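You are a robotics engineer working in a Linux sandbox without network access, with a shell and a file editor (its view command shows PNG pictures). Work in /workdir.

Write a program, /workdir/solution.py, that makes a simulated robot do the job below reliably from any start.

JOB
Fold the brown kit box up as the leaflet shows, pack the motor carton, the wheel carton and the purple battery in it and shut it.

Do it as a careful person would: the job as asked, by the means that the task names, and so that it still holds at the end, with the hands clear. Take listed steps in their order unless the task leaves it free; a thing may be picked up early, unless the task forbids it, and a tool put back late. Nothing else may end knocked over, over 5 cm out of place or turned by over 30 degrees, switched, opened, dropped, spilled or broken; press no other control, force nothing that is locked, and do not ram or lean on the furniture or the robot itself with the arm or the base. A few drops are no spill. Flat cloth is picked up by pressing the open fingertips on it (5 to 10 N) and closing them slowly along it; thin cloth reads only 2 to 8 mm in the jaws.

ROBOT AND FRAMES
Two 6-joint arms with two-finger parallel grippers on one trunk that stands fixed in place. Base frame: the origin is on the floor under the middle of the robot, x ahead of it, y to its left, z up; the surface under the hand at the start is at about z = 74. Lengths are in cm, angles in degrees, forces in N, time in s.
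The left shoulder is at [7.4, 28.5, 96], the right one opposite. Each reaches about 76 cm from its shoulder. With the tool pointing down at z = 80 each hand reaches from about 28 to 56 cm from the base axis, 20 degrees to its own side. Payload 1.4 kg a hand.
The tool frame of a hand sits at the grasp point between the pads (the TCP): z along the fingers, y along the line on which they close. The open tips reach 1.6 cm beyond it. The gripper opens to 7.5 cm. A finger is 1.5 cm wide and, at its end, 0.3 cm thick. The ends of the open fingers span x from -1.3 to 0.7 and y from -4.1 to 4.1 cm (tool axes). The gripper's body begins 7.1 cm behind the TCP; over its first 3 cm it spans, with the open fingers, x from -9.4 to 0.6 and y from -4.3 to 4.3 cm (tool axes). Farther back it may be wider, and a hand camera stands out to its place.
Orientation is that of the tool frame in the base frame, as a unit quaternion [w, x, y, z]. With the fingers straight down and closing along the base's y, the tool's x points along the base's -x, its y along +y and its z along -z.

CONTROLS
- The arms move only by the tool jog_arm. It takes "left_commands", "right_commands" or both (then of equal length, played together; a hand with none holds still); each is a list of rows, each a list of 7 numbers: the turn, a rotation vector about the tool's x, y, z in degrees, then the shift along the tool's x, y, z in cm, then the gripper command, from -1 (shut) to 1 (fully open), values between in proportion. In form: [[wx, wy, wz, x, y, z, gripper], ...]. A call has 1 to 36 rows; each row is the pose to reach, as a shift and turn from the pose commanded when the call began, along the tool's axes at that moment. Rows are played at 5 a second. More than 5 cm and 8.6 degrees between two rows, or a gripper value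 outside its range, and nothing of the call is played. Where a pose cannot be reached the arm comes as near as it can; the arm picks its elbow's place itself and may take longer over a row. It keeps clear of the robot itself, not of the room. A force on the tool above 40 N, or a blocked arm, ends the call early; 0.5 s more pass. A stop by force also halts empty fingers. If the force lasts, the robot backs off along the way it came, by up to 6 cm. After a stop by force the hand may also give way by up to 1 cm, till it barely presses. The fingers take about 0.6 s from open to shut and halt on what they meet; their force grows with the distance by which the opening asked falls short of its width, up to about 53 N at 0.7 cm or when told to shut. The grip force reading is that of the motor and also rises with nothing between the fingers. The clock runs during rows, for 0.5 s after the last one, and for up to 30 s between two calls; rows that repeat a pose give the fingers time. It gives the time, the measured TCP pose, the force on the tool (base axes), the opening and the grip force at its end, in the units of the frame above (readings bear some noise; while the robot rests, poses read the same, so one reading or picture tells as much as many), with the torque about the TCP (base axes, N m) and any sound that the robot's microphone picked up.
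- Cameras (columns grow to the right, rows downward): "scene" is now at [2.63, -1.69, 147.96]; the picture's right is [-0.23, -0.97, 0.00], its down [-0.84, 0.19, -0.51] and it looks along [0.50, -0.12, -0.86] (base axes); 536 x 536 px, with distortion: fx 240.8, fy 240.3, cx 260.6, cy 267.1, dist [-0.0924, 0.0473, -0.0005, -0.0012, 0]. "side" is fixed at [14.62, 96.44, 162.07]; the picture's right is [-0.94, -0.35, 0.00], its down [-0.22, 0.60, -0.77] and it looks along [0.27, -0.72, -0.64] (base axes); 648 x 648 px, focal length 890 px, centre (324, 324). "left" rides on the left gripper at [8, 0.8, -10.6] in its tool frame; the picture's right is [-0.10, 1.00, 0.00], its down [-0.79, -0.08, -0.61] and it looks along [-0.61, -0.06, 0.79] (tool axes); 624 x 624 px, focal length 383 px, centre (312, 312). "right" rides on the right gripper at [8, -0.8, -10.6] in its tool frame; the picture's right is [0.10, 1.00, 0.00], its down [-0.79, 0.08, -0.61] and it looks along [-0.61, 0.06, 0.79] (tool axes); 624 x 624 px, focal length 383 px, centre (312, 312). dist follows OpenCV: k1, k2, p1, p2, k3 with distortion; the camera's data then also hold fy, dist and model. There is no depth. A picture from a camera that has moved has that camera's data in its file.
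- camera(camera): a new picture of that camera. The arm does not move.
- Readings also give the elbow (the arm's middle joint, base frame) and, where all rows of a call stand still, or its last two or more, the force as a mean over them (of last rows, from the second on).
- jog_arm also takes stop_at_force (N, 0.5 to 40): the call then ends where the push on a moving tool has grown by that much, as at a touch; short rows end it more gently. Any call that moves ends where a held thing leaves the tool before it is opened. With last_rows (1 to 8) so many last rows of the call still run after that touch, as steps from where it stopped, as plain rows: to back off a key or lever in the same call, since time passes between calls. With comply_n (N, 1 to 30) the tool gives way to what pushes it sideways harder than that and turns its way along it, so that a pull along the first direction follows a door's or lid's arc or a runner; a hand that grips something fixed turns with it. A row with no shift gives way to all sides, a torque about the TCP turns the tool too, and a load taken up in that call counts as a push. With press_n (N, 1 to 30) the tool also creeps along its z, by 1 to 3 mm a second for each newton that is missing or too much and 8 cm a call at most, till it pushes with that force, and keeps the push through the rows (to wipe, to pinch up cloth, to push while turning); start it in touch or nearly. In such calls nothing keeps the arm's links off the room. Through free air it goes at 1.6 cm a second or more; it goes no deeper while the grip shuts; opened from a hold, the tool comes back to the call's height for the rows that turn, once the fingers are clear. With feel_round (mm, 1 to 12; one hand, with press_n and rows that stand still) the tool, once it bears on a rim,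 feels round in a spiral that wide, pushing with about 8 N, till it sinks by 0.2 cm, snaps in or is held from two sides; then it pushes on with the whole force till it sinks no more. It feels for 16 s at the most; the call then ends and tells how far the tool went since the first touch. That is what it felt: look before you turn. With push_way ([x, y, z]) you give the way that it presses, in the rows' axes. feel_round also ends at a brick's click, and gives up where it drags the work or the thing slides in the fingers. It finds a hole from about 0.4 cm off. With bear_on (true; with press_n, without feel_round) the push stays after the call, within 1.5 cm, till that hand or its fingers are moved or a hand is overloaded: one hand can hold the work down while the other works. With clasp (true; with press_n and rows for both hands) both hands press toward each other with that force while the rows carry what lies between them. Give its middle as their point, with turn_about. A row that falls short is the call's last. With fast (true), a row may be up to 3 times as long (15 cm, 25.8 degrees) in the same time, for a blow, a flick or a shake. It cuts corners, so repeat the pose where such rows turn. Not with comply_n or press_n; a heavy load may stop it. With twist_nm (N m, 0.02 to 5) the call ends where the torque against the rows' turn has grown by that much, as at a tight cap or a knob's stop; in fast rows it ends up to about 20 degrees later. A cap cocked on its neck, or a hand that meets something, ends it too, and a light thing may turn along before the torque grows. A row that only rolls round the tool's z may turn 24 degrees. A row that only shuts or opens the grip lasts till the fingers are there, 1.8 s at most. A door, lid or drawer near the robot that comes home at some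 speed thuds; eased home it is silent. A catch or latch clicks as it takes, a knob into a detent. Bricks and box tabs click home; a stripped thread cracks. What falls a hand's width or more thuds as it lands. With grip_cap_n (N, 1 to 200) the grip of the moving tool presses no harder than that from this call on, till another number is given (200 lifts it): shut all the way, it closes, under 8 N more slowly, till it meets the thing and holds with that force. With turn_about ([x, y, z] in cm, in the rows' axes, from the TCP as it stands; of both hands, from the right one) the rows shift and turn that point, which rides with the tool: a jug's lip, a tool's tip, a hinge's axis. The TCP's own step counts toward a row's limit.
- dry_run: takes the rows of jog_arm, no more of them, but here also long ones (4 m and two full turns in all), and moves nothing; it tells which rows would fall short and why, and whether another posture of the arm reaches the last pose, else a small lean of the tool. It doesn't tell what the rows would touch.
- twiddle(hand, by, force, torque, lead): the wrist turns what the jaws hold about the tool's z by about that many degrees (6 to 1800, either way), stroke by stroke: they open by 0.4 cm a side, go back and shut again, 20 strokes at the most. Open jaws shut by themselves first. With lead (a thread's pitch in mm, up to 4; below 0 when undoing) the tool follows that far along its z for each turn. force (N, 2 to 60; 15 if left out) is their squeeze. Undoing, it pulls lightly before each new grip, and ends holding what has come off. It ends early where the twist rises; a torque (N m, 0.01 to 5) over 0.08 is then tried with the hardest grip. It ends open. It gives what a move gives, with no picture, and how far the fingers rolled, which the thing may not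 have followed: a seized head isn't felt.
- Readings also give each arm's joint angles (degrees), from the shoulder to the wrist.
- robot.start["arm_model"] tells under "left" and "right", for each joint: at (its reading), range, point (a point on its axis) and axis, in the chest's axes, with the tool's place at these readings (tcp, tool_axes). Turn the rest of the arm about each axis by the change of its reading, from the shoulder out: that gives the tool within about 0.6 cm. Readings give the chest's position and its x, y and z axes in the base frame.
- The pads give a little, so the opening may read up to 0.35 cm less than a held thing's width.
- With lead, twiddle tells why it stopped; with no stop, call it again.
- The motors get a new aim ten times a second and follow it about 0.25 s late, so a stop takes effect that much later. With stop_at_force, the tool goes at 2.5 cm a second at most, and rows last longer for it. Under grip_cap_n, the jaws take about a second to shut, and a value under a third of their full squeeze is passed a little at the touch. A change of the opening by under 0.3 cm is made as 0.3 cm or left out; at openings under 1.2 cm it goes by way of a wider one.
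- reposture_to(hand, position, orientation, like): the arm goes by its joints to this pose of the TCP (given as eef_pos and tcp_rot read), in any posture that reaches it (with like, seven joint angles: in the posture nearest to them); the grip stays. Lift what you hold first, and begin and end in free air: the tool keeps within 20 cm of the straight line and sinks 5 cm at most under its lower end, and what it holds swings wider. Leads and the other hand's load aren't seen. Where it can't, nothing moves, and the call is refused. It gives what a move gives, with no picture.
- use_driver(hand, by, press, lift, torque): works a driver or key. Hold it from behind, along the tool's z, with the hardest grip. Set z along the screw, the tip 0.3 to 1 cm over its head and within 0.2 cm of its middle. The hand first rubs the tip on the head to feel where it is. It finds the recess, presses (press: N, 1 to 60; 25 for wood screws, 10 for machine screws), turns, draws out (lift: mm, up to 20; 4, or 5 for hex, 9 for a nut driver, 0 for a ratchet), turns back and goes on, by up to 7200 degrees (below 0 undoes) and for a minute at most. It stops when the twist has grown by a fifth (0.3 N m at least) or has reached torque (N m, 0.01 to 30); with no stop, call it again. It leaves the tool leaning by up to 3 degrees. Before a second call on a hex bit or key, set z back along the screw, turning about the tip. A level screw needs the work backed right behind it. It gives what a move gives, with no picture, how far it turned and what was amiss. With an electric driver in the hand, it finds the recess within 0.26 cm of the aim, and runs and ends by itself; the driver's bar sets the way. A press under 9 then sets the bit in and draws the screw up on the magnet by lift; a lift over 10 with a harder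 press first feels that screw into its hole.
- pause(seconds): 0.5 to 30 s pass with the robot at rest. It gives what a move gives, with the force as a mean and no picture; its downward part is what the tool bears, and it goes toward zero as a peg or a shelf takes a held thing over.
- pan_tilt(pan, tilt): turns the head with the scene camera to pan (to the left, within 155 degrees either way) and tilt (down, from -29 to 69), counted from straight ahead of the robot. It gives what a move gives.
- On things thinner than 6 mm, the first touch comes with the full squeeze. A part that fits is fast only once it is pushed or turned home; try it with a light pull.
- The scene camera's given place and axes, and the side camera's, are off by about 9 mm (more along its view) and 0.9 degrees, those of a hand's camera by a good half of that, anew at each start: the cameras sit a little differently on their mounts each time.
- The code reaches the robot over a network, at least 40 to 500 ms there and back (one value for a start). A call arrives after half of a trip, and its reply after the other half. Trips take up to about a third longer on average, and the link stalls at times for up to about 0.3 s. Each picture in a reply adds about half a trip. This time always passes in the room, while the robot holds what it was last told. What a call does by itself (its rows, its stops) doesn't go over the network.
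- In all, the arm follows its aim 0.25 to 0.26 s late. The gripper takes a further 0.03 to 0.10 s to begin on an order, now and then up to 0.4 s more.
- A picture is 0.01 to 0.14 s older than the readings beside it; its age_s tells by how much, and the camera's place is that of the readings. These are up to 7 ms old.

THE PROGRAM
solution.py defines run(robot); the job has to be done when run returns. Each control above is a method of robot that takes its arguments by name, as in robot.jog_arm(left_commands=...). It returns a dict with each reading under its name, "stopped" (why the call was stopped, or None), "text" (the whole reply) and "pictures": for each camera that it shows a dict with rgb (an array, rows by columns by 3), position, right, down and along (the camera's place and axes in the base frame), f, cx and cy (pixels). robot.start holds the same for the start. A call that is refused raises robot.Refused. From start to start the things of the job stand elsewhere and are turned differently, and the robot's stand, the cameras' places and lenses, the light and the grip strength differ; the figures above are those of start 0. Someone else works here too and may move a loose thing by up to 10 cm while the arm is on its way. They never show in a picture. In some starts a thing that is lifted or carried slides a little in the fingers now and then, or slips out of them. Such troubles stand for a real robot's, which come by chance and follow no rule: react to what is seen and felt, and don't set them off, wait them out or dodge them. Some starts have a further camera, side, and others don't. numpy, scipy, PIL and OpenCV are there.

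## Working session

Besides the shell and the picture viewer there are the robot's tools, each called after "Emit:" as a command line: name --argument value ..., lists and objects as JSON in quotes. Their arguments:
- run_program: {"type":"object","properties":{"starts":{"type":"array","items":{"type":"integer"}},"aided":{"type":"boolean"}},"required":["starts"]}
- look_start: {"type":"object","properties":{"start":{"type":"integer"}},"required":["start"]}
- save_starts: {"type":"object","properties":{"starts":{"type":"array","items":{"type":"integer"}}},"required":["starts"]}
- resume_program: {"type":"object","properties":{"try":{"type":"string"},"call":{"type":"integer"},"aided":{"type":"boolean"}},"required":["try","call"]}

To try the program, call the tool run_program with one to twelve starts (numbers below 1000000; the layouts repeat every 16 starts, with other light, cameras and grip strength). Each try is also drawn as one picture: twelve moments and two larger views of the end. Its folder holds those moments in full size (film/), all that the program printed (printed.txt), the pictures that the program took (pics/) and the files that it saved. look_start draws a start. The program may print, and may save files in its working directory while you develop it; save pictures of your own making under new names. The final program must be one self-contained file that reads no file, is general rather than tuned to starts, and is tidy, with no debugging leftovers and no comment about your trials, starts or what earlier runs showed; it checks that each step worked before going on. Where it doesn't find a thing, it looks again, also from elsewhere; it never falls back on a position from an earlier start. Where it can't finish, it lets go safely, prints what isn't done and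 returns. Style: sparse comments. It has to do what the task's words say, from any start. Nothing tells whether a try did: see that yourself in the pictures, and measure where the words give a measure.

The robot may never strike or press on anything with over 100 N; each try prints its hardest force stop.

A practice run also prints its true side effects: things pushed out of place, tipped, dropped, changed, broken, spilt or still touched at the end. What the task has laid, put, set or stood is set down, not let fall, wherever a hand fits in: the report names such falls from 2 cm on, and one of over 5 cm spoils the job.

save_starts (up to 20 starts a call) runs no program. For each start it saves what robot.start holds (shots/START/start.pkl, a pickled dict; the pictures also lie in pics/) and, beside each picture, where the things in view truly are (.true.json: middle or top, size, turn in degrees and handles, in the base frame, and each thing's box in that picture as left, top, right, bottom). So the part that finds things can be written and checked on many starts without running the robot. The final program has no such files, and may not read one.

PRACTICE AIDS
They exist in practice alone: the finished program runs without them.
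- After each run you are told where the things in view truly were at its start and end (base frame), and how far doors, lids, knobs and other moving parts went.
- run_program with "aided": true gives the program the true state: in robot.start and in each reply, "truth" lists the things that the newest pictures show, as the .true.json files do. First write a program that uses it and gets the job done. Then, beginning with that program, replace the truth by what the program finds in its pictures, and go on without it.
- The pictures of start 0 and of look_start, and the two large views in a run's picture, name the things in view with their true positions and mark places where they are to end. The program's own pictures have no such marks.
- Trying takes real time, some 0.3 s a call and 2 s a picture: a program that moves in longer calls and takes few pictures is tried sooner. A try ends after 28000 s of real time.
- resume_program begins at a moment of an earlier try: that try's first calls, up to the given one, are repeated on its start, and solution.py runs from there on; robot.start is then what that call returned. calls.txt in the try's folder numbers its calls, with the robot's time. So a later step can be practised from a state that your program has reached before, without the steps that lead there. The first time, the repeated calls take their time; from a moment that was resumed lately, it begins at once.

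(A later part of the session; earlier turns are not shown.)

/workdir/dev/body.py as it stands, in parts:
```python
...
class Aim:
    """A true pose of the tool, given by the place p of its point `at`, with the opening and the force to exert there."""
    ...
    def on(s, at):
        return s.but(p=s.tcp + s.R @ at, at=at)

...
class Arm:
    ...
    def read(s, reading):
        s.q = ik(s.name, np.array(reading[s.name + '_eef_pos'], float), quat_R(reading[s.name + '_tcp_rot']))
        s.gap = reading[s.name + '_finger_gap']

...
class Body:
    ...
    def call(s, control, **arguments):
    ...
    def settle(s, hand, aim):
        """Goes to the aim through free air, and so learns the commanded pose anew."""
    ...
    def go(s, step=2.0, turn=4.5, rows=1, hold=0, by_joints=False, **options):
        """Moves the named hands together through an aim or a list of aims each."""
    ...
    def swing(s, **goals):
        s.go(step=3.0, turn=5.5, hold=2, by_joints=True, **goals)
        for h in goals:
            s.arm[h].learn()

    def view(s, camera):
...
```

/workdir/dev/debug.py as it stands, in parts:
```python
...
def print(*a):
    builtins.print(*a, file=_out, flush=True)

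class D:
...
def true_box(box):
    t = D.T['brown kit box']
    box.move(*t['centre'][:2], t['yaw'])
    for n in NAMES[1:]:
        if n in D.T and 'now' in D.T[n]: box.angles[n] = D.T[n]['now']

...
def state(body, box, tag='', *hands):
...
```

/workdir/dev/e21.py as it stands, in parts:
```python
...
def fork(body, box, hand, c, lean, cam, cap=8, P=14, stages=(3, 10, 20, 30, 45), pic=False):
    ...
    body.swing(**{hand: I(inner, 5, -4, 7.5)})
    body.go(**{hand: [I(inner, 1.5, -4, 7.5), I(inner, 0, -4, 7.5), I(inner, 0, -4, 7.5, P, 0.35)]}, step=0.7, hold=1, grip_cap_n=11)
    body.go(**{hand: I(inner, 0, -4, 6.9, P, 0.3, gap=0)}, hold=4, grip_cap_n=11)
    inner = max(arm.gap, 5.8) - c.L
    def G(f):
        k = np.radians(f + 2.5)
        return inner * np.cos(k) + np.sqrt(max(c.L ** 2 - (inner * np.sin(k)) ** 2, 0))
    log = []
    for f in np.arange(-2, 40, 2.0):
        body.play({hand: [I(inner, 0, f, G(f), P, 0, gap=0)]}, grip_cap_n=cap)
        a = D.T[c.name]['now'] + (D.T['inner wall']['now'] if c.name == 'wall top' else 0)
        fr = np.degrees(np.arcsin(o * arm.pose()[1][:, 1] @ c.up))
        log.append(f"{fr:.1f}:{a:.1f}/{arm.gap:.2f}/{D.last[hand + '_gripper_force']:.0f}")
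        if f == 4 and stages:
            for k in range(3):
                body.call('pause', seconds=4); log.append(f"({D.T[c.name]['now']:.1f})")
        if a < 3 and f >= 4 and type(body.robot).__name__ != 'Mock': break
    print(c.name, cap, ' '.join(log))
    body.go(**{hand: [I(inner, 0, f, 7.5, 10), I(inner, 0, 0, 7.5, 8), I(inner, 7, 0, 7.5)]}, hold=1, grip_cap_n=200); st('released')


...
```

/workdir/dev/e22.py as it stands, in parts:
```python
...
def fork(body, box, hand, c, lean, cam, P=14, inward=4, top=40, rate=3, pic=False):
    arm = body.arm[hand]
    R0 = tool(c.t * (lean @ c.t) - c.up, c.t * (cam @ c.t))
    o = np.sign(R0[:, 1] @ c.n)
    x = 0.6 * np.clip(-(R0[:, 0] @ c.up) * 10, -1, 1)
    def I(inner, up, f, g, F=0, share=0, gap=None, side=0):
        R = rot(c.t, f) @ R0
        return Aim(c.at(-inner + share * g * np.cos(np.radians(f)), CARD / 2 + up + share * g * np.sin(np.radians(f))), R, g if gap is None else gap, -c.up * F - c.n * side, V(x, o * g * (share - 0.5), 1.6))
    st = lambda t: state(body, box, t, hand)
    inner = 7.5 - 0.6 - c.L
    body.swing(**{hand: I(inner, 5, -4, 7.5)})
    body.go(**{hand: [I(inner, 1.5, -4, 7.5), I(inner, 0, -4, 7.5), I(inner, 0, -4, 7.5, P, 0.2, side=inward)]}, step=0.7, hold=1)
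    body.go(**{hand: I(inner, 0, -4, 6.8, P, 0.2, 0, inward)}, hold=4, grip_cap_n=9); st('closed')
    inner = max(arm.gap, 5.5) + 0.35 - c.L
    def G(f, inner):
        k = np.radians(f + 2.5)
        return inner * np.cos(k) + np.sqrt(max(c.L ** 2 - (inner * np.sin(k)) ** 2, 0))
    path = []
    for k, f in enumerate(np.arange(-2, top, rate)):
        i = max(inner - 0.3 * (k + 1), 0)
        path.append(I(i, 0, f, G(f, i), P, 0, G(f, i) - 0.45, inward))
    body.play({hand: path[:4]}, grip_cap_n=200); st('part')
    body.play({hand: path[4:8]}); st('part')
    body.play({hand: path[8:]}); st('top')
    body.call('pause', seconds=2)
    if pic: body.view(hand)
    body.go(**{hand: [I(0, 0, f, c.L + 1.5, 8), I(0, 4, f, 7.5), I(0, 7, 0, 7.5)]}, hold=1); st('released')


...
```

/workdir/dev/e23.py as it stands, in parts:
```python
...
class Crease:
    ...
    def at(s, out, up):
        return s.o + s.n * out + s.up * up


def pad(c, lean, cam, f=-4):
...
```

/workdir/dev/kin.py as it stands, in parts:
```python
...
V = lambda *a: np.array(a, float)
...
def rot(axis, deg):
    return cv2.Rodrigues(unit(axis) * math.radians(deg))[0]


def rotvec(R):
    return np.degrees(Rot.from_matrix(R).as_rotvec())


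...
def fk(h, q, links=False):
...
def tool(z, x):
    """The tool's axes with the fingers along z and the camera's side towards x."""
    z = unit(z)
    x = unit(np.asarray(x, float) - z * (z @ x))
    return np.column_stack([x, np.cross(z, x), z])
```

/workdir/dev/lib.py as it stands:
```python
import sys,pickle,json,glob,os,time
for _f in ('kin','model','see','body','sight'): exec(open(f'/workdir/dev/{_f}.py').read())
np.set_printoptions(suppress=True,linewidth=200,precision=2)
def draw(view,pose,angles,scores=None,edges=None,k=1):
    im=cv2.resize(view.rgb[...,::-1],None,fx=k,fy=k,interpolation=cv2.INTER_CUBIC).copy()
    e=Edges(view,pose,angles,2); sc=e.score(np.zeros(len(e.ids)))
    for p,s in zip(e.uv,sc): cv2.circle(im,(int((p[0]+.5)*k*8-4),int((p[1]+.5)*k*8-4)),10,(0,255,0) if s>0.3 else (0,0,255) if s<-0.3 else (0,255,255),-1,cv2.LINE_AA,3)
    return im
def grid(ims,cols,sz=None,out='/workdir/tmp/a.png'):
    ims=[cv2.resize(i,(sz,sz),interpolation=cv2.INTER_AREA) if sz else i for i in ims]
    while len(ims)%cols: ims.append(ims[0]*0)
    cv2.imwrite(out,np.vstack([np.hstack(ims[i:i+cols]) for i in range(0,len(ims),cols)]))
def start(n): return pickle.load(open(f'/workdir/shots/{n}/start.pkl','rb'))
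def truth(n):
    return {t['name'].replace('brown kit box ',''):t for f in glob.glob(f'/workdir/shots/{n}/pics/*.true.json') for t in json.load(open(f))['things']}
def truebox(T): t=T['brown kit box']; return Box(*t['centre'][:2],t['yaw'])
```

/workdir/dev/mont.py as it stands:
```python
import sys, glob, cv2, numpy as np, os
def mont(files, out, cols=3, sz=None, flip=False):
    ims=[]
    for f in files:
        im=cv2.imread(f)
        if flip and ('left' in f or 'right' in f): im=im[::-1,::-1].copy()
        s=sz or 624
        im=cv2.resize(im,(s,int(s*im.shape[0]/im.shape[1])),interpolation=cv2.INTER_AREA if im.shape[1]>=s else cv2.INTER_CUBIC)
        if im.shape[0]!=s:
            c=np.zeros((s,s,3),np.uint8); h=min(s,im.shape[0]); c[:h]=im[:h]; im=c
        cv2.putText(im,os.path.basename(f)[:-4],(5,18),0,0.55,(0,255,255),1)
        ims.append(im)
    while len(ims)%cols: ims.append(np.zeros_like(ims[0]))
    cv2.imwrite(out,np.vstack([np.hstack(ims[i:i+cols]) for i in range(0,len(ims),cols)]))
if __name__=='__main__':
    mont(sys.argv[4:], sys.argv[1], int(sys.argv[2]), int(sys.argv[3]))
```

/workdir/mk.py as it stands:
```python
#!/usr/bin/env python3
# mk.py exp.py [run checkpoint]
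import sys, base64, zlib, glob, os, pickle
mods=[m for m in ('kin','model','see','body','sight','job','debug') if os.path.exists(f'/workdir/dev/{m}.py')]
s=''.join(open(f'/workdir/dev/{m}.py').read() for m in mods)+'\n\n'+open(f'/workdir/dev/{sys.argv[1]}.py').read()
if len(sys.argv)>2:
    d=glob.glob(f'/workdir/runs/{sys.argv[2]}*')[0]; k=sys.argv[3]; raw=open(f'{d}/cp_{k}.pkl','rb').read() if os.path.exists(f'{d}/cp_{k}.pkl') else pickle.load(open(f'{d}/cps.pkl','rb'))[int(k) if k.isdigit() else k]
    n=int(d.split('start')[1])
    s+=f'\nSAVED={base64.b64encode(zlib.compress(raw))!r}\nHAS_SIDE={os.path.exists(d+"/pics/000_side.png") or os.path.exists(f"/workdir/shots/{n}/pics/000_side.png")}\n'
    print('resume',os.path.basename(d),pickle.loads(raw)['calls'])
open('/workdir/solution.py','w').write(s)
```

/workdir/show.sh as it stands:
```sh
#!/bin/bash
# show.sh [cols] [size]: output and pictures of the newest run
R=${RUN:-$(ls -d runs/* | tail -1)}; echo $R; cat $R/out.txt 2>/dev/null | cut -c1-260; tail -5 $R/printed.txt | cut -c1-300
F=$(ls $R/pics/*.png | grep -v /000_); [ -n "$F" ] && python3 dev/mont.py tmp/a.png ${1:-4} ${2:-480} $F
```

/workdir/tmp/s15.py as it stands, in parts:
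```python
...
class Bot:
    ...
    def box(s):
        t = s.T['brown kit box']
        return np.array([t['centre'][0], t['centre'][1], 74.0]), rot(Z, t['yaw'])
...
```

```bash
cd /workdir && ./show.sh 2 600
```

```text
runs/036_start11
[32 92s] down: box 0.0 0.0 0.1 y0 t0 |  | l 14.3,0.1,-0.2 e -0.3,0.1,-0.2 F -0,0,-2 g 7.5/0 | r -15.0,0.2,0.0 e -0.4,0.2,0.0 F 1,-1,-3 g 7.5/0
[33 95s] pressed: box -0.2 0.1 0.2 y0 t0 |  | l 12.8,-0.3,-0.3 e -1.2,-0.3,-0.3 F -10,1,-2 g 6.2/4 | r -13.9,-0.1,0.0 e 0.1,-0.1,0.0 F 11,0,-3 g 6.2/5
[34 96s] unloaded: box -0.2 0.1 0.2 y0 t0 |  | l 12.8,-0.2,-0.3 e -1.1,-0.2,-0.3 F -10,1,1 g 6.2/4 | r -13.8,-0.1,0.1 e 0.1,-0.1,0.1 F 11,0,-0 g 6.2/5
[35 97s] a 4: box -0.2 0.1 0.2 y0 t0 |  | l 12.8,-0.2,-0.0 e -1.1,-0.2,-0.4 F -10,1,0 g 6.2/4 | r -13.8,-0.1,0.2 e 0.2,-0.1,-0.1 F 10,0,-0 g 6.2/5
[36 98s] a 8: box -0.2 0.1 0.3 y0 t0 |  | l 12.9,-0.2,0.1 e -1.1,-0.2,-0.6 F -10,1,0 g 6.2/5 | r -13.7,-0.1,0.3 e 0.2,-0.1,-0.4 F 10,-0,1 g 6.2/5
[37 100s] a 12: box -0.2 0.1 0.3 y0 t0 |  | l 12.8,-0.2,0.1 e -1.0,-0.2,-0.9 F -10,1,1 g 6.2/4 | r -13.7,-0.1,0.3 e 0.1,-0.1,-0.7 F 10,-0,2 g 6.2/5
[39 102s] released: box -0.3 0.0 0.2 y0 t0 |  | l 16.0,-0.4,5.8 e 0.1,-0.4,-0.2 F -0,0,1 g 7.5/0 | r -15.6,0.3,5.9 e 0.3,0.3,-0.1 F -1,-0,-0 g 7.4/0
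```

```bash
cd /workdir && python3 - <<'EOF'
s=open('dev/e23.py').read()
a=s.index("def pad"); 
s=s[:a]+'''def pad(c, lean, cam):
    R0 = tool(c.t * (lean @ c.t) - c.up, c.t * (cam @ c.t))
    o = np.sign(R0[:, 1] @ c.n)
    x = 0.6 * np.clip(-(R0[:, 0] @ c.up) * 10, -1, 1)
    def S(a, N=0, T=0, out=0, up=0, gap=7.5, down=0, f=None):
        co, si = np.cos(np.radians(a)), np.sin(np.radians(a))
        roll = np.degrees(np.arcsin((c.L * si - 0.3 * co) / gap)) if f is None else f
        aim = Aim(c.at(c.L * co + 0.15 * si + out, c.L * si - 0.15 * co + up), rot(c.t, roll) @ R0, gap, c.n * (-N * co - T * si) + c.up * (-N * si + T * co - down), V(x, o * gap / 2, 1.6))
        return aim if f is not None else aim.on(V(x, o * gap * (0.5 - down / (down + 0.01 + max(N * si - T * co, 0))), 1.6))
    return S


def exp(body, box):
    body.view('side'); true_box(box)
    far = pad(Crease(box, 'right side', 0, 4.8), V(0, -0.3, 0), Y)
    near = pad(Crease(box, 'left side', 0, 4.8), V(0, 0.15, 0), -Y)
    both = lambda *L, **k: body.go(left=[far(**d) for d in L], right=[near(**d) for d in L], **k)
    st = lambda t: state(body, box, t, 'left', 'right')
    body.swing(left=far(0, out=0.7, up=5, f=-5), right=near(0, out=0.7, up=5, f=-5))
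    both(dict(a=0, out=0.7, up=1.5, f=-5), dict(a=0, out=0.7, f=-5), dict(a=0, out=0.7, down=4, f=-5), step=0.7, hold=1); st('down')
    both(dict(a=0, down=4, gap=6.1, N=3, f=-5), dict(a=0, down=4, gap=6.1, N=10, f=-5), rows=3, hold=1); st('pressed')
    for a in (4, 12, 24, 45):
        both(dict(a=a, gap=6.1, down=6, N=np.interp(a, (0, 24, 45), (10, 9, 7)), T=np.interp(a, (0, 15, 60), (0, 1.2, 2.2))), rows=3, turn=3); st(f'a {a}')
        if a >= 12 and max(D.T['left side']['now'], D.T['right side']['now']) < 3 and type(body.robot).__name__ != 'Mock': break
    body.view('side')
    body.call('pause', seconds=2)
    both(dict(a=22, gap=6.1, down=4, N=2), dict(a=22, out=1, up=-0.8, f=-5)); st('released')
'''
open('dev/e23.py','w').write(s)
EOF
./mk.py e23 020_start11 cal && python3 dev/mock.py 11
```

```text
resume 020_start11 29
mock ok 18
```

Emit:
resume_program --try "020_start11" --call 29 --aided true

```text
start 11: the program ran to its end; ended at 98 s after 8 calls; force stops 0; side effects: kit box is still touched; picture: runs/037_start11/film.png
truly, at the start (base frame, cm): brown kit box middle [38.7, 5.2, 74.1], turned 9.0 degrees; motor carton middle [48.6, -21.8, 75.9], turned -85.0 degrees; brown kit box inside top [38.7, 5.4, 74.3], turned 9.0 degrees; wheel carton middle [41.2, -22.2, 75.6], turned -85.0 degrees; purple battery middle [33.7, -22.6, 75.2], turned -90.0 degrees; blue parts tray middle [41.2, -22.2, 74.6], turned -87.0 degrees; brown kit box inner wall middle [41.3, -11.1, 74.1], turned to 0.0 degrees (shut 90.0, open 0.0); brown kit box left side middle [27.3, 3.4, 74.1], turned to 0.0 degrees (shut 90.0, open 0.0); brown kit box left front ear middle [29.0, -7.7, 74.1], turned to -0.0 degrees (shut 90.0, open 0.0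); brown kit box wall top middle [40.9, -8.4, 74.1], turned to -0.0 degrees (shut 90.0, open 0.0); brown kit box front wall middle [40.4, -5.7, 74.1], turned to -0.0 degrees (shut 90.0, open 0.0); brown kit box left back ear middle [25.6, 14.3, 74.1], turned to 0.0 degrees (shut 90.0, open 0.0); brown kit box back wall middle [37.0, 16.2, 74.1], turned to -0.0 degrees (shut 90.0, open 0.0); brown kit box right front ear middle [51.9, -4.1, 74.1], turned to -0.0 degrees (shut 90.0, open 0.0); brown kit box left lid wing middle [24.9, 25.3, 74.1], turned to 0.0 degrees (shut 90.0, open 0.0); brown kit box right side middle [50.1, 7.0, 74.1], turned to 0.0 degrees (shut 90.0, open 0.0)
truly, at the end (base frame, cm): brown kit box middle [38.7, 5.2, 74.1], turned 9.0 degrees; brown kit box inside top [38.7, 5.4, 74.3], turned 9.0 degrees; purple battery middle [33.7, -22.6, 75.2], turned -90.0 degrees; brown kit box left side middle [27.3, 3.5, 74.1], turned to 0.0 degrees (shut 90.0, open 0.0); brown kit box right side middle [50.2, 7.0, 74.1], turned to -0.0 degrees (shut 90.0, open 0.0); brown kit box left back ear middle [25.6, 14.4, 74.2], turned to 0.0 degrees (shut 90.0, open 0.0); brown kit box right front ear middle [51.9, -4.1, 74.2], turned to 0.0 degrees (shut 90.0, open 0.0); brown kit box right back ear middle [48.4, 17.9, 74.2], turned to 0.0 degrees (shut 90.0, open 0.0); brown kit box left front ear middle [29.0, -7.6, 74.2], turned to 0.0 degrees (shut 90.0, open 0.0); brown kit box front wall middle [40.4, -5.7, 74.1], turned to 0.0 degrees (shut 90.0, open 0.0); brown kit box back wall middle [37.0, 16.2, 74.1], turned to 0.0 degrees (shut 90.0, open 0.0); brown kit box left lid wing middle [24.9, 25.3, 74.1], turned to 0.0 degrees (shut 90.0, open 0.0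); brown kit box right lid wing middle [45.8, 28.5, 74.2], turned to 0.0 degrees (shut 90.0, open 0.0); box leaflet middle [69.7, 18.1, 87.3], turned -85.0 degrees; brown kit box lid middle [35.4, 26.6, 74.2], turned to -0.0 degrees (shut 90.0, open 0.0); blue parts tray middle [41.2, -22.2, 74.6], turned -87.0 degrees
truly, parts that move: brown kit box inner wall turns from 90 (shut) to 0 (open) degrees: 0 at the start, 0 to 0 on the way, -0 at the end; brown kit box left side turns from 90 (shut) to 0 (open) degrees: 0 at the start, 0 to 10.6 on the way, 0 at the end; brown kit box left front ear turns from 90 (shut) to 0 (open) degrees: -0 at the start, -0 to -0 on the way, 0 at the end; brown kit box wall top turns from 90 (shut) to 0 (open) degrees: -0 at the start, -0 to -0 on the way, -0 at the end; brown kit box front wall turns from 90 (shut) to 0 (open) degrees: -0 at the start, -0 to -0 on the way, 0 at the end; brown kit box left back ear turns from 90 (shut) to 0 (open) degrees: 0 at the start, 0 to 0 on the way, 0 at the end; brown kit box back wall turns from 90 (shut) to 0 (open) degrees: -0 at the start, -0 to -0 on the way, 0 at the end; brown kit box right front ear turns from 90 (shut) to 0 (open) degrees: -0 at the start, -0 to -0 on the way, 0 at the end
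```

```bash
cd /workdir && ./show.sh 2 600
```

```text
runs/037_start11
[32 92s] down: box 0.0 0.0 0.1 y0 t0 |  | l 14.3,0.1,-0.2 e -0.4,0.1,-0.2 F -0,0,-3 g 7.5/0 | r -15.0,0.1,0.0 e -0.4,0.1,0.0 F 1,-1,-4 g 7.5/0
[33 94s] pressed: box 0.0 0.0 0.2 y0 t0 |  | l 13.0,-0.2,-0.3 e -1.0,-0.2,-0.3 F -9,1,-3 g 6.2/4 | r -13.8,-0.2,0.0 e 0.2,-0.2,0.0 F 10,0,-4 g 6.2/3
[34 95s] a 4: box 0.0 0.0 0.1 y0 t0 | LS 3 RS 2 | l 7.3,-0.2,0.1 e -0.9,-0.2,-0.2 F -10,0,-7 g 6.2/3 | r -8.0,-0.2,0.2 e 0.2,-0.2,-0.1 F 10,-0,-9 g 6.2/4
[35 97s] a 12: box 0.0 0.0 0.1 y0 t0 | LS 11 RS 10 | l 7.8,-0.2,0.1 e -0.9,-0.2,-0.3 F -9,0,-7 g 6.1/3 | r -8.6,-0.2,0.3 e 0.1,-0.2,-0.1 F 10,-1,-8 g 6.2/2
   !! 36 stopped in row 2 (left hand): the arm was blocked (hand on something outside); the commanded pose is now the measured one
FAILED stopped in row 2 (left hand): the arm was blocked (hand on something outside); the commanded pose is now the measured one ['exp:811', '<lambda>:805', 'go:498']
[36 98s] at failure: box 0.0 0.0 0.1 y0 t0 |  | l 10.4,-0.7,0.7 e 0.0,0.0,0.0 F -0,-0,0 g 6.1/0 | r -10.9,0.6,0.7 e 0.0,0.0,0.0 F -0,0,-0 g 6.1/0
```

```bash
cd /workdir && python3 - <<'EOF'
s=open('dev/e23.py').read()
a=s.index("    both(dict(a=0, down=4, gap=6.1, N=3"); 
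s=s[:a]+'''    both(dict(a=0, down=3, N=9, f=-5), rows=3, hold=1); st('pressed')
    for a, g in ((4, 7.2), (8, 6.9), (12, 6.6), (16, 6.3), (20, 6.0), (25, 5.7), (32, 5.4), (40, 5.1)):
        both(dict(a=a, gap=g, down=4, N=np.interp(a, (0, 24, 45), (9, 9, 7)), T=np.interp(a, (0, 15, 60), (0, 1.2, 2.2))), rows=1, turn=6); st(f'a {a}')
        if a >= 12 and max(D.T['left side']['now'], D.T['right side']['now']) < 3 and type(body.robot).__name__ != 'Mock': break
    body.view('side')
    body.call('pause', seconds=2)
    both(dict(a=22, gap=5.1, down=4, N=2), dict(a=22, out=1, up=-0.8, f=-5)); st('released')
'''
open('dev/e23.py','w').write(s)
EOF
./mk.py e23 020_start11 cal && python3 dev/mock.py 11
```

```text
resume 020_start11 29
mock ok 20
```

Emit:
resume_program --try "020_start11" --call 29 --aided true

```text
start 11: the program ran to its end; ended at 98 s after 9 calls; force stops 0; side effects: kit box is still touched; picture: runs/038_start11/film.png
truly, at the start (base frame, cm): brown kit box middle [38.7, 5.2, 74.1], turned 9.0 degrees; motor carton middle [48.6, -21.8, 75.9], turned -85.0 degrees; brown kit box inside top [38.7, 5.4, 74.3], turned 9.0 degrees; wheel carton middle [41.2, -22.2, 75.6], turned -85.0 degrees; purple battery middle [33.7, -22.6, 75.2], turned -90.0 degrees; blue parts tray middle [41.2, -22.2, 74.6], turned -87.0 degrees; brown kit box inner wall middle [41.3, -11.1, 74.1], turned to 0.0 degrees (shut 90.0, open 0.0); brown kit box left side middle [27.3, 3.4, 74.1], turned to 0.0 degrees (shut 90.0, open 0.0); brown kit box left front ear middle [29.0, -7.7, 74.1], turned to -0.0 degrees (shut 90.0, open 0.0); brown kit box wall top middle [40.9, -8.4, 74.1], turned to -0.0 degrees (shut 90.0, open 0.0);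 brown kit box front wall middle [40.4, -5.7, 74.1], turned to -0.0 degrees (shut 90.0, open 0.0); brown kit box left back ear middle [25.6, 14.3, 74.1], turned to 0.0 degrees (shut 90.0, open 0.0); brown kit box back wall middle [37.0, 16.2, 74.1], turned to -0.0 degrees (shut 90.0, open 0.0); brown kit box right front ear middle [51.9, -4.1, 74.1], turned to -0.0 degrees (shut 90.0, open 0.0); brown kit box left lid wing middle [24.9, 25.3, 74.1], turned to 0.0 degrees (shut 90.0, open 0.0); brown kit box right side middle [50.1, 7.0, 74.1], turned to 0.0 degrees (shut 90.0, open 0.0)
truly, at the end (base frame, cm): brown kit box middle [39.2, 5.4, 74.1], turned 9.0 degrees; brown kit box inside top [39.1, 5.6, 74.3], turned 9.0 degrees; purple battery middle [33.7, -22.6, 75.2], turned -90.0 degrees; brown kit box left side middle [27.7, 3.6, 74.1], turned to -0.0 degrees (shut 90.0, open 0.0); brown kit box right side middle [50.6, 7.3, 74.1], turned to -0.0 degrees (shut 90.0, open 0.0); brown kit box left back ear middle [26.0, 14.5, 74.2], turned to 0.1 degrees (shut 90.0, open 0.0); brown kit box right front ear middle [52.4, -3.8, 74.2], turned to 0.0 degrees (shut 90.0, open 0.0); brown kit box left front ear middle [29.6, -7.5, 74.2], turned to 0.0 degrees (shut 90.0, open 0.0); brown kit box right back ear middle [48.8, 18.2, 74.2], turned to 0.0 degrees (shut 90.0, open 0.0); brown kit box front wall middle [40.9, -5.5, 74.2], turned to 0.0 degrees (shut 90.0, open 0.0); brown kit box back wall middle [37.4, 16.4, 74.2], turned to 0.0 degrees (shut 90.0, open 0.0); brown kit box left lid wing middle [25.2, 25.4, 74.2], turned to 0.0 degrees (shut 90.0, open 0.0); brown kit box right lid wing middle [46.0, 28.8, 74.2], turned to 0.0 degrees (shut 90.0, open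 0.0); box leaflet middle [69.7, 18.1, 87.3], turned -85.0 degrees; brown kit box lid middle [35.6, 26.8, 74.2], turned to -0.0 degrees (shut 90.0, open 0.0); blue parts tray middle [41.2, -22.2, 74.6], turned -87.0 degrees
truly, parts that move: brown kit box inner wall turns from 90 (shut) to 0 (open) degrees: 0 at the start, 0 to 0 on the way, 0 at the end; brown kit box left side turns from 90 (shut) to 0 (open) degrees: 0 at the start, -0.1 to 9.6 on the way, -0 at the end; brown kit box left front ear turns from 90 (shut) to 0 (open) degrees: -0 at the start, -0 to -0 on the way, 0 at the end; brown kit box wall top turns from 90 (shut) to 0 (open) degrees: -0 at the start, -0 to -0 on the way, 0 at the end; brown kit box front wall turns from 90 (shut) to 0 (open) degrees: -0 at the start, -0 to -0 on the way, 0 at the end; brown kit box left back ear turns from 90 (shut) to 0 (open) degrees: 0 at the start, 0 to 0.1 on the way, 0.1 at the end; brown kit box back wall turns from 90 (shut) to 0 (open) degrees: -0 at the start, -0 to -0 on the way, 0 at the end; brown kit box right front ear turns from 90 (shut) to 0 (open) degrees: -0 at the start, -0 to -0 on the way, 0 at the end
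```

```bash
cd /workdir && ./show.sh 2 600
```

```text
runs/038_start11
[32 92s] down: box 0.0 0.0 0.1 y0 t0 |  | l 14.3,0.1,-0.2 e -0.4,0.1,-0.2 F -0,0,-3 g 7.5/0 | r -15.0,0.2,-0.0 e -0.3,0.2,-0.0 F 1,-1,-4 g 7.5/0
[33 94s] pressed: box 0.4 0.1 0.2 y0 t0 |  | l 13.5,-0.2,-0.2 e -0.4,-0.2,-0.2 F -9,0,-3 g 7.5/1 | r -13.4,-0.1,0.0 e 0.6,-0.1,0.0 F 8,0,-3 g 7.5/0
[34 95s] a 4: box 0.4 0.1 0.1 y0 t0 | LS 1 RS 3 | l 6.8,-0.1,0.2 e -0.5,-0.1,-0.1 F -9,-0,-7 g 7.3/4 | r -6.7,-0.1,0.3 e 0.6,-0.1,-0.0 F 9,-0,-7 g 7.3/3
[35 96s] a 8: box 0.4 0.1 0.1 y0 t0 | LS 5 RS 8 | l 7.5,-0.1,0.2 e -0.4,-0.1,-0.2 F -9,0,-5 g 7.0/4 | r -7.4,-0.1,0.2 e 0.6,-0.1,-0.1 F 9,-0,-7 g 7.0/6
[36 97s] a 12: box 0.4 0.1 0.1 y0 t0 | LS 10 RS 11 | l 8.1,-0.1,0.2 e -0.4,-0.1,-0.2 F -9,-0,-5 g 6.6/3 | r -7.9,-0.1,0.3 e 0.6,-0.1,-0.1 F 9,-0,-7 g 6.7/4
   !! 37 stopped in row 1 (left hand): the arm was blocked (hand on something outside); the commanded pose is now the measured one
FAILED stopped in row 1 (left hand): the arm was blocked (hand on something outside); the commanded pose is now the measured one ['exp:811', '<lambda>:805', 'go:498']
[37 98s] at failure: box 0.5 0.1 0.1 y0 t0 | LS 9 | l 10.7,-0.6,0.8 e 0.0,0.0,0.0 F -0,-0,0 g 6.3/0 | r -10.5,0.7,0.7 e 0.0,0.0,0.0 F -0,0,-0 g 6.3/4
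```

```bash
cd /workdir && python3 - <<'EOF'
s=open('dev/e21.py').read()
s=s.replace("for f in np.arange(-2, 40, 2.0):","body.view(hand)\n    for f in list(np.arange(-2, 4, 2.0)) + list(np.arange(4, 20, 0.7)):")
s=s.replace("""        if f == 4 and stages:
            for k in range(3):
                body.call('pause', seconds=4); log.append(f"({D.T[c.name]['now']:.1f})")
""","        body.view(hand)\n")
a=s.index("def exp")
s=s[:a]+'''def exp(body, box):
    body.view('side'); true_box(box)
    fork(body, box, 'left', Crease(box, 'right side', 1, 4.8), V(0, -0.3, 0), Y, cap=10, stages=0)
'''
open('dev/e24.py','w').write(s)
EOF
./mk.py e24 020_start3 cal && python3 dev/mock.py 3
```

```text
resume 020_start3 29
mock ok 36
```

Emit:
resume_program --try "020_start3" --call 29 --aided true

```text
start 3: the program ran to its end; ended at 109 s after 14 calls; force stops 0; side effects: none; picture: runs/039_start3/film.png
truly, at the start (base frame, cm): brown kit box middle [38.3, 10.3, 74.1], turned 4.0 degrees; motor carton middle [39.7, -20.1, 75.9], turned 8.0 degrees; brown kit box inside top [38.3, 10.5, 74.3], turned 4.0 degrees; wheel carton middle [40.4, -27.6, 75.6], turned 8.0 degrees; purple battery middle [41.2, -35.0, 75.2], turned 3.0 degrees; brown kit box left front ear middle [27.5, -1.6, 74.1], turned to -0.0 degrees (shut 90.0, open 0.0); brown kit box left side middle [26.8, 9.6, 74.1], turned to 0.0 degrees (shut 90.0, open 0.0); blue parts tray middle [40.4, -27.6, 74.6], turned 6.0 degrees; brown kit box front wall middle [39.0, -0.7, 74.1], turned to -0.0 degrees (shut 90.0, open 0.0); brown kit box wall top middle [39.1, -3.5, 74.1], turned to -0.0 degrees (shut 90.0, open 0.0); brown kit box inner wall middle [39.3, -6.1, 74.1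], turned to 0.0 degrees (shut 90.0, open 0.0); brown kit box left back ear middle [26.1, 20.6, 74.1], turned to 0.0 degrees (shut 90.0, open 0.0); brown kit box back wall middle [37.6, 21.4, 74.1], turned to -0.0 degrees (shut 90.0, open 0.0); brown kit box right front ear middle [50.5, -0.2, 74.1], turned to -0.0 degrees (shut 90.0, open 0.0); brown kit box right side middle [49.8, 11.1, 74.1], turned to 0.0 degrees (shut 90.0, open 0.0); brown kit box left lid wing middle [26.4, 31.6, 74.1], turned to 0.0 degrees (shut 90.0, open 0.0)
truly, at the end (base frame, cm): brown kit box middle [38.7, 10.4, 74.2], turned 4.0 degrees; motor carton middle [39.7, -20.1, 75.9], turned 8.0 degrees; brown kit box inside top [38.7, 10.6, 74.3], turned 4.0 degrees; wheel carton middle [40.4, -27.6, 75.6], turned 8.0 degrees; purple battery middle [41.2, -35.0, 75.2], turned 3.0 degrees; brown kit box right side middle [50.2, 11.2, 74.2], turned to 0.1 degrees (shut 90.0, open 0.0); brown kit box right back ear middle [49.4, 22.2, 74.2], turned to 0.1 degrees (shut 90.0, open 0.0); brown kit box right front ear middle [51.0, 0.0, 74.2], turned to 0.0 degrees (shut 90.0, open 0.0); brown kit box back wall middle [37.9, 21.4, 74.2], turned to -0.0 degrees (shut 90.0, open 0.0); brown kit box front wall middle [39.4, -0.7, 74.2], turned to 0.1 degrees (shut 90.0, open 0.0); box leaflet middle [68.8, 8.3, 87.3], turned -87.0 degrees; brown kit box wall top middle [39.6, -3.4, 74.2], turned to -0.0 degrees (shut 90.0, open 0.0); brown kit box inner wall middle [39.8, -6.1, 74.2], turned to -0.0 degrees (shut 90.0, open 0.0); brown kit box right lid wing middle [47.7, 33.0, 74.2], turned to 0.0 degrees (shut 90.0, open 0.0); brown kit box left side middle [27.1, 9.6, 74.2], turned to -0.0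 degrees (shut 90.0, open 0.0); brown kit box lid middle [37.2, 32.0, 74.1], turned to 0.0 degrees (shut 90.0, open 0.0)
truly, parts that move: brown kit box left front ear turns from 90 (shut) to 0 (open) degrees: -0 at the start, -0 to -0 on the way, -0 at the end; brown kit box left side turns from 90 (shut) to 0 (open) degrees: 0 at the start, 0 to 0 on the way, -0 at the end; brown kit box front wall turns from 90 (shut) to 0 (open) degrees: -0 at the start, -0 to 0.1 on the way, 0.1 at the end; brown kit box wall top turns from 90 (shut) to 0 (open) degrees: -0 at the start, -0 to -0 on the way, -0 at the end; brown kit box inner wall turns from 90 (shut) to 0 (open) degrees: 0 at the start, 0 to 0 on the way, -0 at the end; brown kit box left back ear turns from 90 (shut) to 0 (open) degrees: 0 at the start, 0 to 0 on the way, 0 at the end; brown kit box back wall turns from 90 (shut) to 0 (open) degrees: -0 at the start, -0 to 0.1 on the way, -0 at the end; brown kit box right front ear turns from 90 (shut) to 0 (open) degrees: -0 at the start, -0 to -0 on the way, 0 at the end
```

```bash
cd /workdir && R=$(ls -d runs/* | tail -1); cat $R/out.txt; python3 - <<EOF
import pickle,cv2,numpy as np
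log,pics=pickle.load(open('$R/log.pkl','rb'))
ims=[p['pic']['rgb'][...,::-1] for p in pics if p['cam']=='left']
cv2.imwrite('tmp/a.png',np.hstack([ims[0],ims[-2]])); print(len(ims))
EOF
```

```text
right side 10 -1.7:1.0/5.94/7 -0.2:2.9/5.94/6 1.8:5.6/5.94/6 2.2:0.2/1.94/1
[43 109s] released: box 0.4 0.1 0.2 y0 t0 |  | l 7.9,1.0,7.0 e -0.1,-0.0,-0.3 F -0,0,3 g 7.5/0
5
```

View /workdir/tmp/a.png

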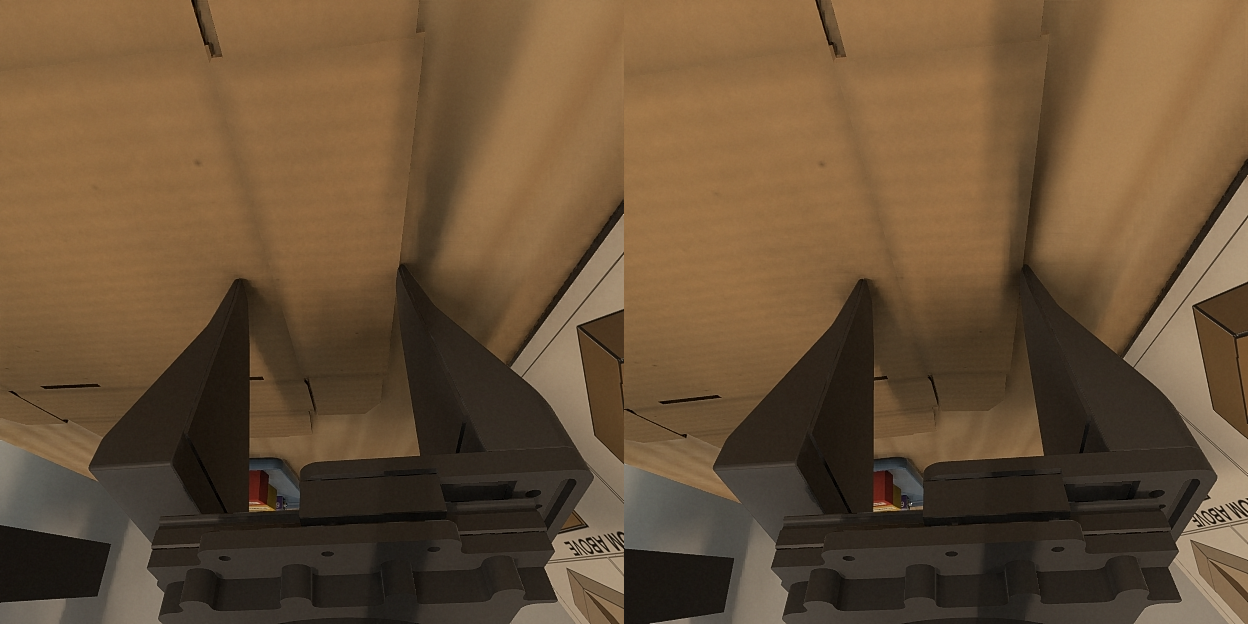

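```bash
cd /workdir && R=$(ls -d runs/* | tail -1); python3 - <<EOF
import pickle,cv2,numpy as np
log,pics=pickle.load(open('$R/log.pkl','rb'))
ims=[p['pic']['rgb'][...,::-1] for p in pics if p['cam']=='left']
f=lambda i,x: cv2.resize((255*(i[235:315,x:x+50]/255.)**0.6).astype(np.uint8),None,fx=7,fy=7,interpolation=cv2.INTER_CUBIC)
cv2.imwrite('tmp/a.png',np.hstack([f(ims[0],215),f(ims[0],380),f(ims[3],380),f(ims[4],320)]))
EOF
```

```text
(no output)
```

View /workdir/tmp/a.png

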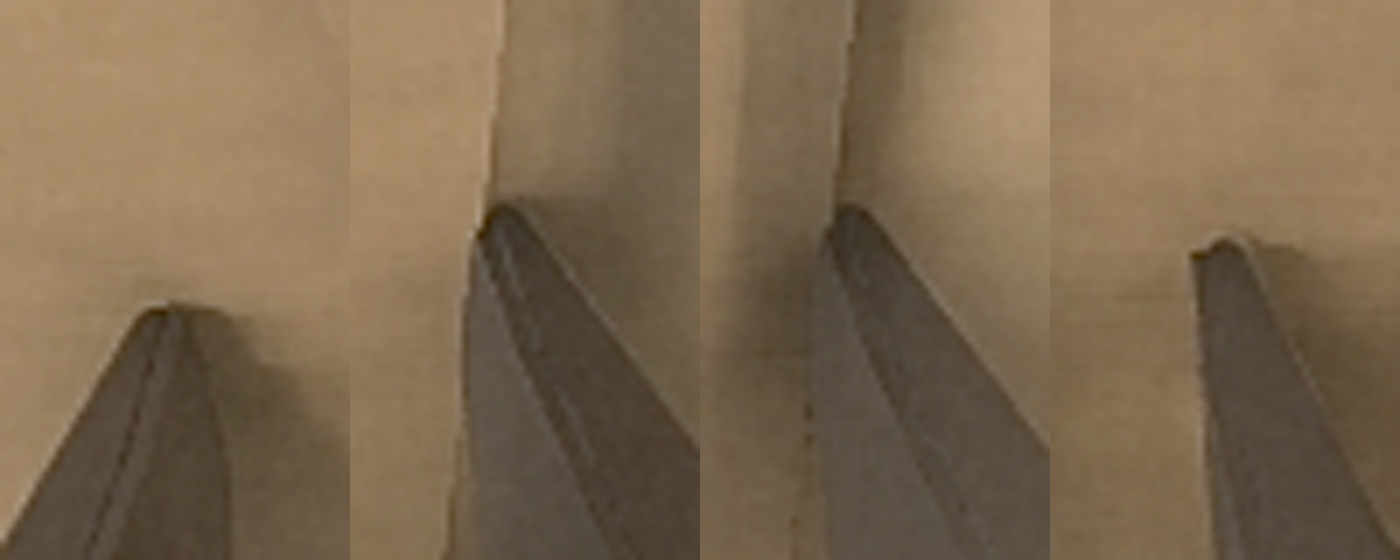

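```bash
cd /workdir && grep -l "blocked" runs/*/out.txt; grep -h -B2 "blocked" runs/02*/out.txt | cut -c1-220 | head -20; cat > tmp/b1.py <<'EOF'
exec(open('/workdir/dev/lib.py').read())
for run in ('036_start11','037_start11','038_start11','031_start3','034_start3'):
    cps=pickle.load(open(f'/workdir/runs/{run}/cps.pkl','rb'))
    for k in sorted(x for x in cps if isinstance(x,int))[:7]:
        S=pickle.loads(cps[k]); out=[]
        for h,a in S['arms'].items():
            p,R=fk(h,a['sent']); p2,R2=fk(h,a['q'])
            out.append(f"{h} {np.linalg.norm(p-p2):.1f}cm {np.linalg.norm(rotvec(R@R2.T)):.1f}deg dq {(a['sent']-a['q']).round(0)}")
        print(run[:3],k,' | '.join(out))
EOF
python3 tmp/b1.py
```

```text
runs/018_start6/out.txt
runs/022_start3/out.txt
runs/037_start11/out.txt
runs/038_start11/out.txt
[39 104s] a 20 f 11 g 6.3: box 0.2 -0.0 0.1 y0 t0 | RS 3 | l 7.3,0.9,0.2 e 0.2,-0.1,-0.1 F -1,0,-19 g 6.2/0
[40 106s] a 30 f 19 g 6.1: box 0.2 -0.0 0.1 y0 t0 | RS 3 | l 7.1,1.0,0.1 e -0.0,-0.0,-0.2 F -1,0,-18 g 6.2/0
   !! 43 stopped in row 8 (left hand): the arm was blocked (hand on something outside); the commanded pose is now the measured one
FAILED stopped in row 8 (left hand): the arm was blocked (hand on something outside); the commanded pose is now the measured one ['exp:787', 'go:498', 'play:522']
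036 32 left 2.6cm 3.1deg dq [-0.  2.  1. -0. -1. -0.] | right 1.9cm 1.8deg dq [-0.  2.  1. -1. -0. -1.]
036 33 left 9.5cm 21.0deg dq [ 2.  4.  3. 13. -7.  3.] | right 6.7cm 14.5deg dq [ -2.   1.  -1. -11.   8.  -3.]
036 34 left 8.6cm 19.1deg dq [ 2.  3.  2. 12. -7.  2.] | right 7.1cm 15.1deg dq [ -2.   0.  -2. -11.   8.  -3.]
036 35 left 7.5cm 17.1deg dq [ 2.  1.  1. 13. -7.  3.] | right 7.9cm 16.1deg dq [-2. -2. -2. -9.  8. -3.]
036 36 left 7.2cm 16.4deg dq [ 2.  0.  1. 13. -6.  3.] | right 8.4cm 16.3deg dq [-2. -2. -3. -9.  8. -3.]
036 37 left 7.3cm 16.4deg dq [ 2.  0.  1. 13. -6.  3.] | right 8.4cm 16.1deg dq [-2. -3. -3. -8.  8. -3.]
036 39 left 1.4cm 1.3deg dq [-0. -1. -0.  1. -0. -1.] | right 1.1cm 0.9deg dq [ 0. -1. -1.  1.  1.  1.]
037 32 left 2.9cm 3.5deg dq [-0.  3.  1.  0. -1. -0.] | right 2.1cm 2.0deg dq [-0.  2.  1. -1. -0. -0.]
037 33 left 9.1cm 20.1deg dq [ 2.  4.  3. 12. -6.  3.] | right 5.7cm 12.3deg dq [ -2.   1.  -1. -10.   7.  -3.]
037 34 left 8.4cm 17.3deg dq [ 2.  2.  3. 11. -3.  4.] | right 5.4cm 9.8deg dq [-2.  2. -2. -8.  5. -3.]
037 35 left 9.1cm 18.1deg dq [ 2.  3.  3. 11. -3.  3.] | right 5.8cm 10.6deg dq [-2.  2. -2. -9.  5. -3.]
037 36 left 0.0cm 0.0deg dq [0. 0. 0. 0. 0. 0.] | right 0.0cm 0.0deg dq [0. 0. 0. 0. 0. 0.]
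038 32 left 2.9cm 3.6deg dq [-0.  3.  1.  0. -1. -0.] | right 2.1cm 2.1deg dq [-0.  2.  1. -1. -0. -1.]
038 33 left 7.7cm 16.7deg dq [ 2.  1.  3. 10. -6.  3.] | right 5.3cm 10.6deg dq [-2.  1. -2. -8.  6. -3.]
038 34 left 7.6cm 15.4deg dq [ 2.  1.  3. 10. -3.  3.] | right 4.8cm 8.6deg dq [-2.  1. -2. -7.  4. -3.]
038 35 left 8.0cm 16.3deg dq [ 2.  2.  3. 11. -3.  3.] | right 5.0cm 9.2deg dq [-2.  2. -2. -7.  4. -3.]
038 36 left 8.3cm 16.7deg dq [ 2.  2.  3. 11. -3.  3.] | right 5.2cm 9.8deg dq [-2.  2. -2. -8.  4. -3.]
038 37 left 0.0cm 0.0deg dq [0. 0. 0. 0. 0. 0.] | right 0.0cm 0.0deg dq [0. 0. 0. 0. 0. 0.]
031 32 left 5.8cm 6.0deg dq [-0.  6.  2. -2.  1. -1.] | right 0.7cm 1.3deg dq [-0. -1. -0.  0.  0. -1.]
031 33 left 4.4cm 5.2deg dq [-0.  3.  3. -1.  0.  0.] | right 0.7cm 1.3deg dq [-0. -1. -0.  0.  0. -1.]
031 34 left 4.4cm 6.2deg dq [ 0.  3.  3. -0.  3.  1.] | right 0.7cm 1.3deg dq [-0. -1. -0.  0.  0. -1.]
031 35 left 5.3cm 8.0deg dq [0. 3. 3. 2. 2. 1.] | right 0.7cm 1.2deg dq [-0. -1. -0.  0.  0. -1.]
031 36 left 3.9cm 5.4deg dq [-0.  3.  2. -0.  2. -0.] | right 0.7cm 1.2deg dq [-0. -1. -0.  0.  0. -1.]
031 39 left 1.1cm 1.3deg dq [-0. -1. -0.  0. -1. -0.] | right 0.6cm 1.1deg dq [-0. -1. -0.  0.  0. -0.]
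031 41 left 4.5cm 4.2deg dq [ 0.  5.  2. -2. -0. -1.] | right 0.6cm 1.1deg dq [-0. -1.  0.  0.  0. -1.]
034 32 left 6.1cm 10.1deg dq [ 0.  4.  3.  3. -1.  1.] | right 0.7cm 1.3deg dq [-0. -1. -0.  0.  0. -1.]
034 33 left 8.5cm 15.0deg dq [1. 4. 3. 8. 0. 2.] | right 0.7cm 1.3deg dq [-0. -1. -0.  0.  0. -1.]
034 34 left 10.4cm 18.3deg dq [ 0.  4.  4. 11. -1.  1.] | right 0.7cm 1.2deg dq [-0. -1. -0.  0.  0. -1.]
034 36 left 0.7cm 1.5deg dq [-0.  1. -1.  1. -1. -1.] | right 0.6cm 1.1deg dq [-0. -1. -0.  0.  0. -1.]
034 38 left 4.8cm 8.5deg dq [-0.  3.  2.  3. -0. -0.] | right 0.6cm 1.1deg dq [-0. -1. -0.  0.  0. -1.]
034 39 left 7.0cm 13.1deg dq [-0.  3.  3.  7. -1.  1.] | right 0.6cm 1.0deg dq [-0. -1.  0.  0.  0. -1.]
034 40 left 10.5cm 19.8deg dq [-0.  6.  3. 11. -1.  2.] | right 0.6cm 1.0deg dq [-0. -1.  0.  0.  0. -1.]
```

```bash
cd /workdir && python3 - <<'EOF'
s=open('dev/e23.py').read()
a=s.index("def pad"); 
s=s[:a]+'''def edge(c, R, gap):
    pts = np.array([(x, y, 1.6) for x in (-0.6, 0.6) for y in ((-0.3, 0.3) if gap == 0 else np.sign(R[:, 1] @ c.n) * (gap / 2 + V(0, 0.3)))])
    low, lead = (pts @ R.T @ c.up).min(), (pts @ R.T @ c.n).min()
    at = pts.mean(0); at = at + R.T @ (c.up * (low - R @ at @ c.up) + c.n * (lead - R @ at @ c.n))
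    def S(a, N=0, T=0, out=0, up=0, down=0):
        co, si = np.cos(np.radians(a)), np.sin(np.radians(a))
        return Aim(c.at(c.L * co + 0.15 * si + out, c.L * si - 0.15 * co + up), R, gap, c.n * (-N * co - T * si) + c.up * (-N * si + T * co - down), at)
    return S


def exp(body, box):
    body.view('side'); true_box(box)
    H = lambda F=0, N=0, up=0: Aim(box.at(4, 0, 0.3 + up), box.R @ tool(V(0.0, -0.6, -1), Y), 0, box.R @ V(-N, 0, -F))
    G = {'pad': (tool(V(0.07, 0, -1), -Y), 7.5), 'back7': (tool(V(0.12, 0, -1), -Y), 0), 'back0': (tool(V(0, 0, -1), -Y), 0), 'back30': (tool(V(0.58, 0, -1), -Y), 0),
         'back-12': (tool(V(-0.2, 0, -1), -Y), 0), '+x0': (tool(V(0, 0, -1), X), 0), '+x-12': (tool(V(-0.2, 0, -1), X), 0), '-x0': (tool(V(0, 0, -1), -X), 0)}
    body.swing(left=H(up=4))
    for name, (R, gap) in G.items():
        for N in (4, 9):
            true_box(box)
            S = edge(Crease(box, 'left side', 0, 4.8), box.R @ R, gap)
            log = []
            try:
                body.swing(right=S(0, out=0.6, up=3))
                body.go(left=[H(), H(14), H(14, N / 2)], right=[S(0, out=0.6), S(0, out=0.6, down=2), S(0, N=N + 1, down=2)], step=0.7, hold=1)
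                for a in (3, 6, 9, 12):
                    body.go(right=S(a, N=N, T=a / 12), rows=2); log.append(round(D.T['left side']['now'], 1))
                    if a > 3 and log[-1] < 1.5 and type(body.robot).__name__ != 'Mock': break
                body.go(left=[H(14), H(0), H(up=1)], right=[S(a), S(a, out=1), S(0, out=1, up=3)])
            except Trouble as e:
                log.append(str(e)[:60])
                body.settle('right', Aim(box.at(-15, 0, 5), body.arm['right'].aim.R)); body.settle('left', H(up=3))
            print(name, N, log, 'rest', D.T['left side']['now'])
'''
open('dev/e25.py','w').write(s)
EOF
./mk.py e25 020_start11 cal && python3 dev/mock.py 11; cat tmp/out.txt
```

```text
resume 020_start11 29
mock ok 164
pad 4 [0.0, 0.0, 0.0, 0.0] rest 0.0
pad 9 [0.0, 0.0, 0.0, 0.0] rest 0.0
back7 4 [0.0, 0.0, 0.0, 0.0] rest 0.0
back7 9 [0.0, 0.0, 0.0, 0.0] rest 0.0
back0 4 [0.0, 0.0, 0.0, 0.0] rest 0.0
back0 9 [0.0, 0.0, 0.0, 0.0] rest 0.0
back30 4 [0.0, 0.0, 0.0, 0.0] rest 0.0
back30 9 [0.0, 0.0, 0.0, 0.0] rest 0.0
back-12 4 [0.0, 0.0, 0.0, 0.0] rest 0.0
back-12 9 [0.0, 0.0, 0.0, 0.0] rest 0.0
+x0 4 ['the right hand cannot reach [24.6  2.8 77. ]'] rest 0.0
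+x0 9 ['the right hand cannot reach [24.6  2.8 77. ]'] rest 0.0
+x-12 4 ['the right hand cannot reach [24.8  2.7 77.1]'] rest 0.0
+x-12 9 ['the right hand cannot reach [24.8  2.7 77.1]'] rest 0.0
-x0 4 [0.0, 0.0, 0.0, 0.0] rest 0.0
-x0 9 [0.0, 0.0, 0.0, 0.0] rest 0.0
```

```bash
cd /workdir && sed -i "s/tool(V(0, 0, -1), X), 0), '+x-12': (tool(V(-0.2, 0, -1), X), 0)/tool(V(0, 0, -1), V(.85, -.5, 0)), 0), '+x-12': (tool(V(-0.2, 0, -1), V(.85, -.5, 0)), 0)/" dev/e25.py && ./mk.py e25 020_start11 cal && python3 dev/mock.py 11; grep reach tmp/out.txt
```

```text
resume 020_start11 29
mock ok 219
```

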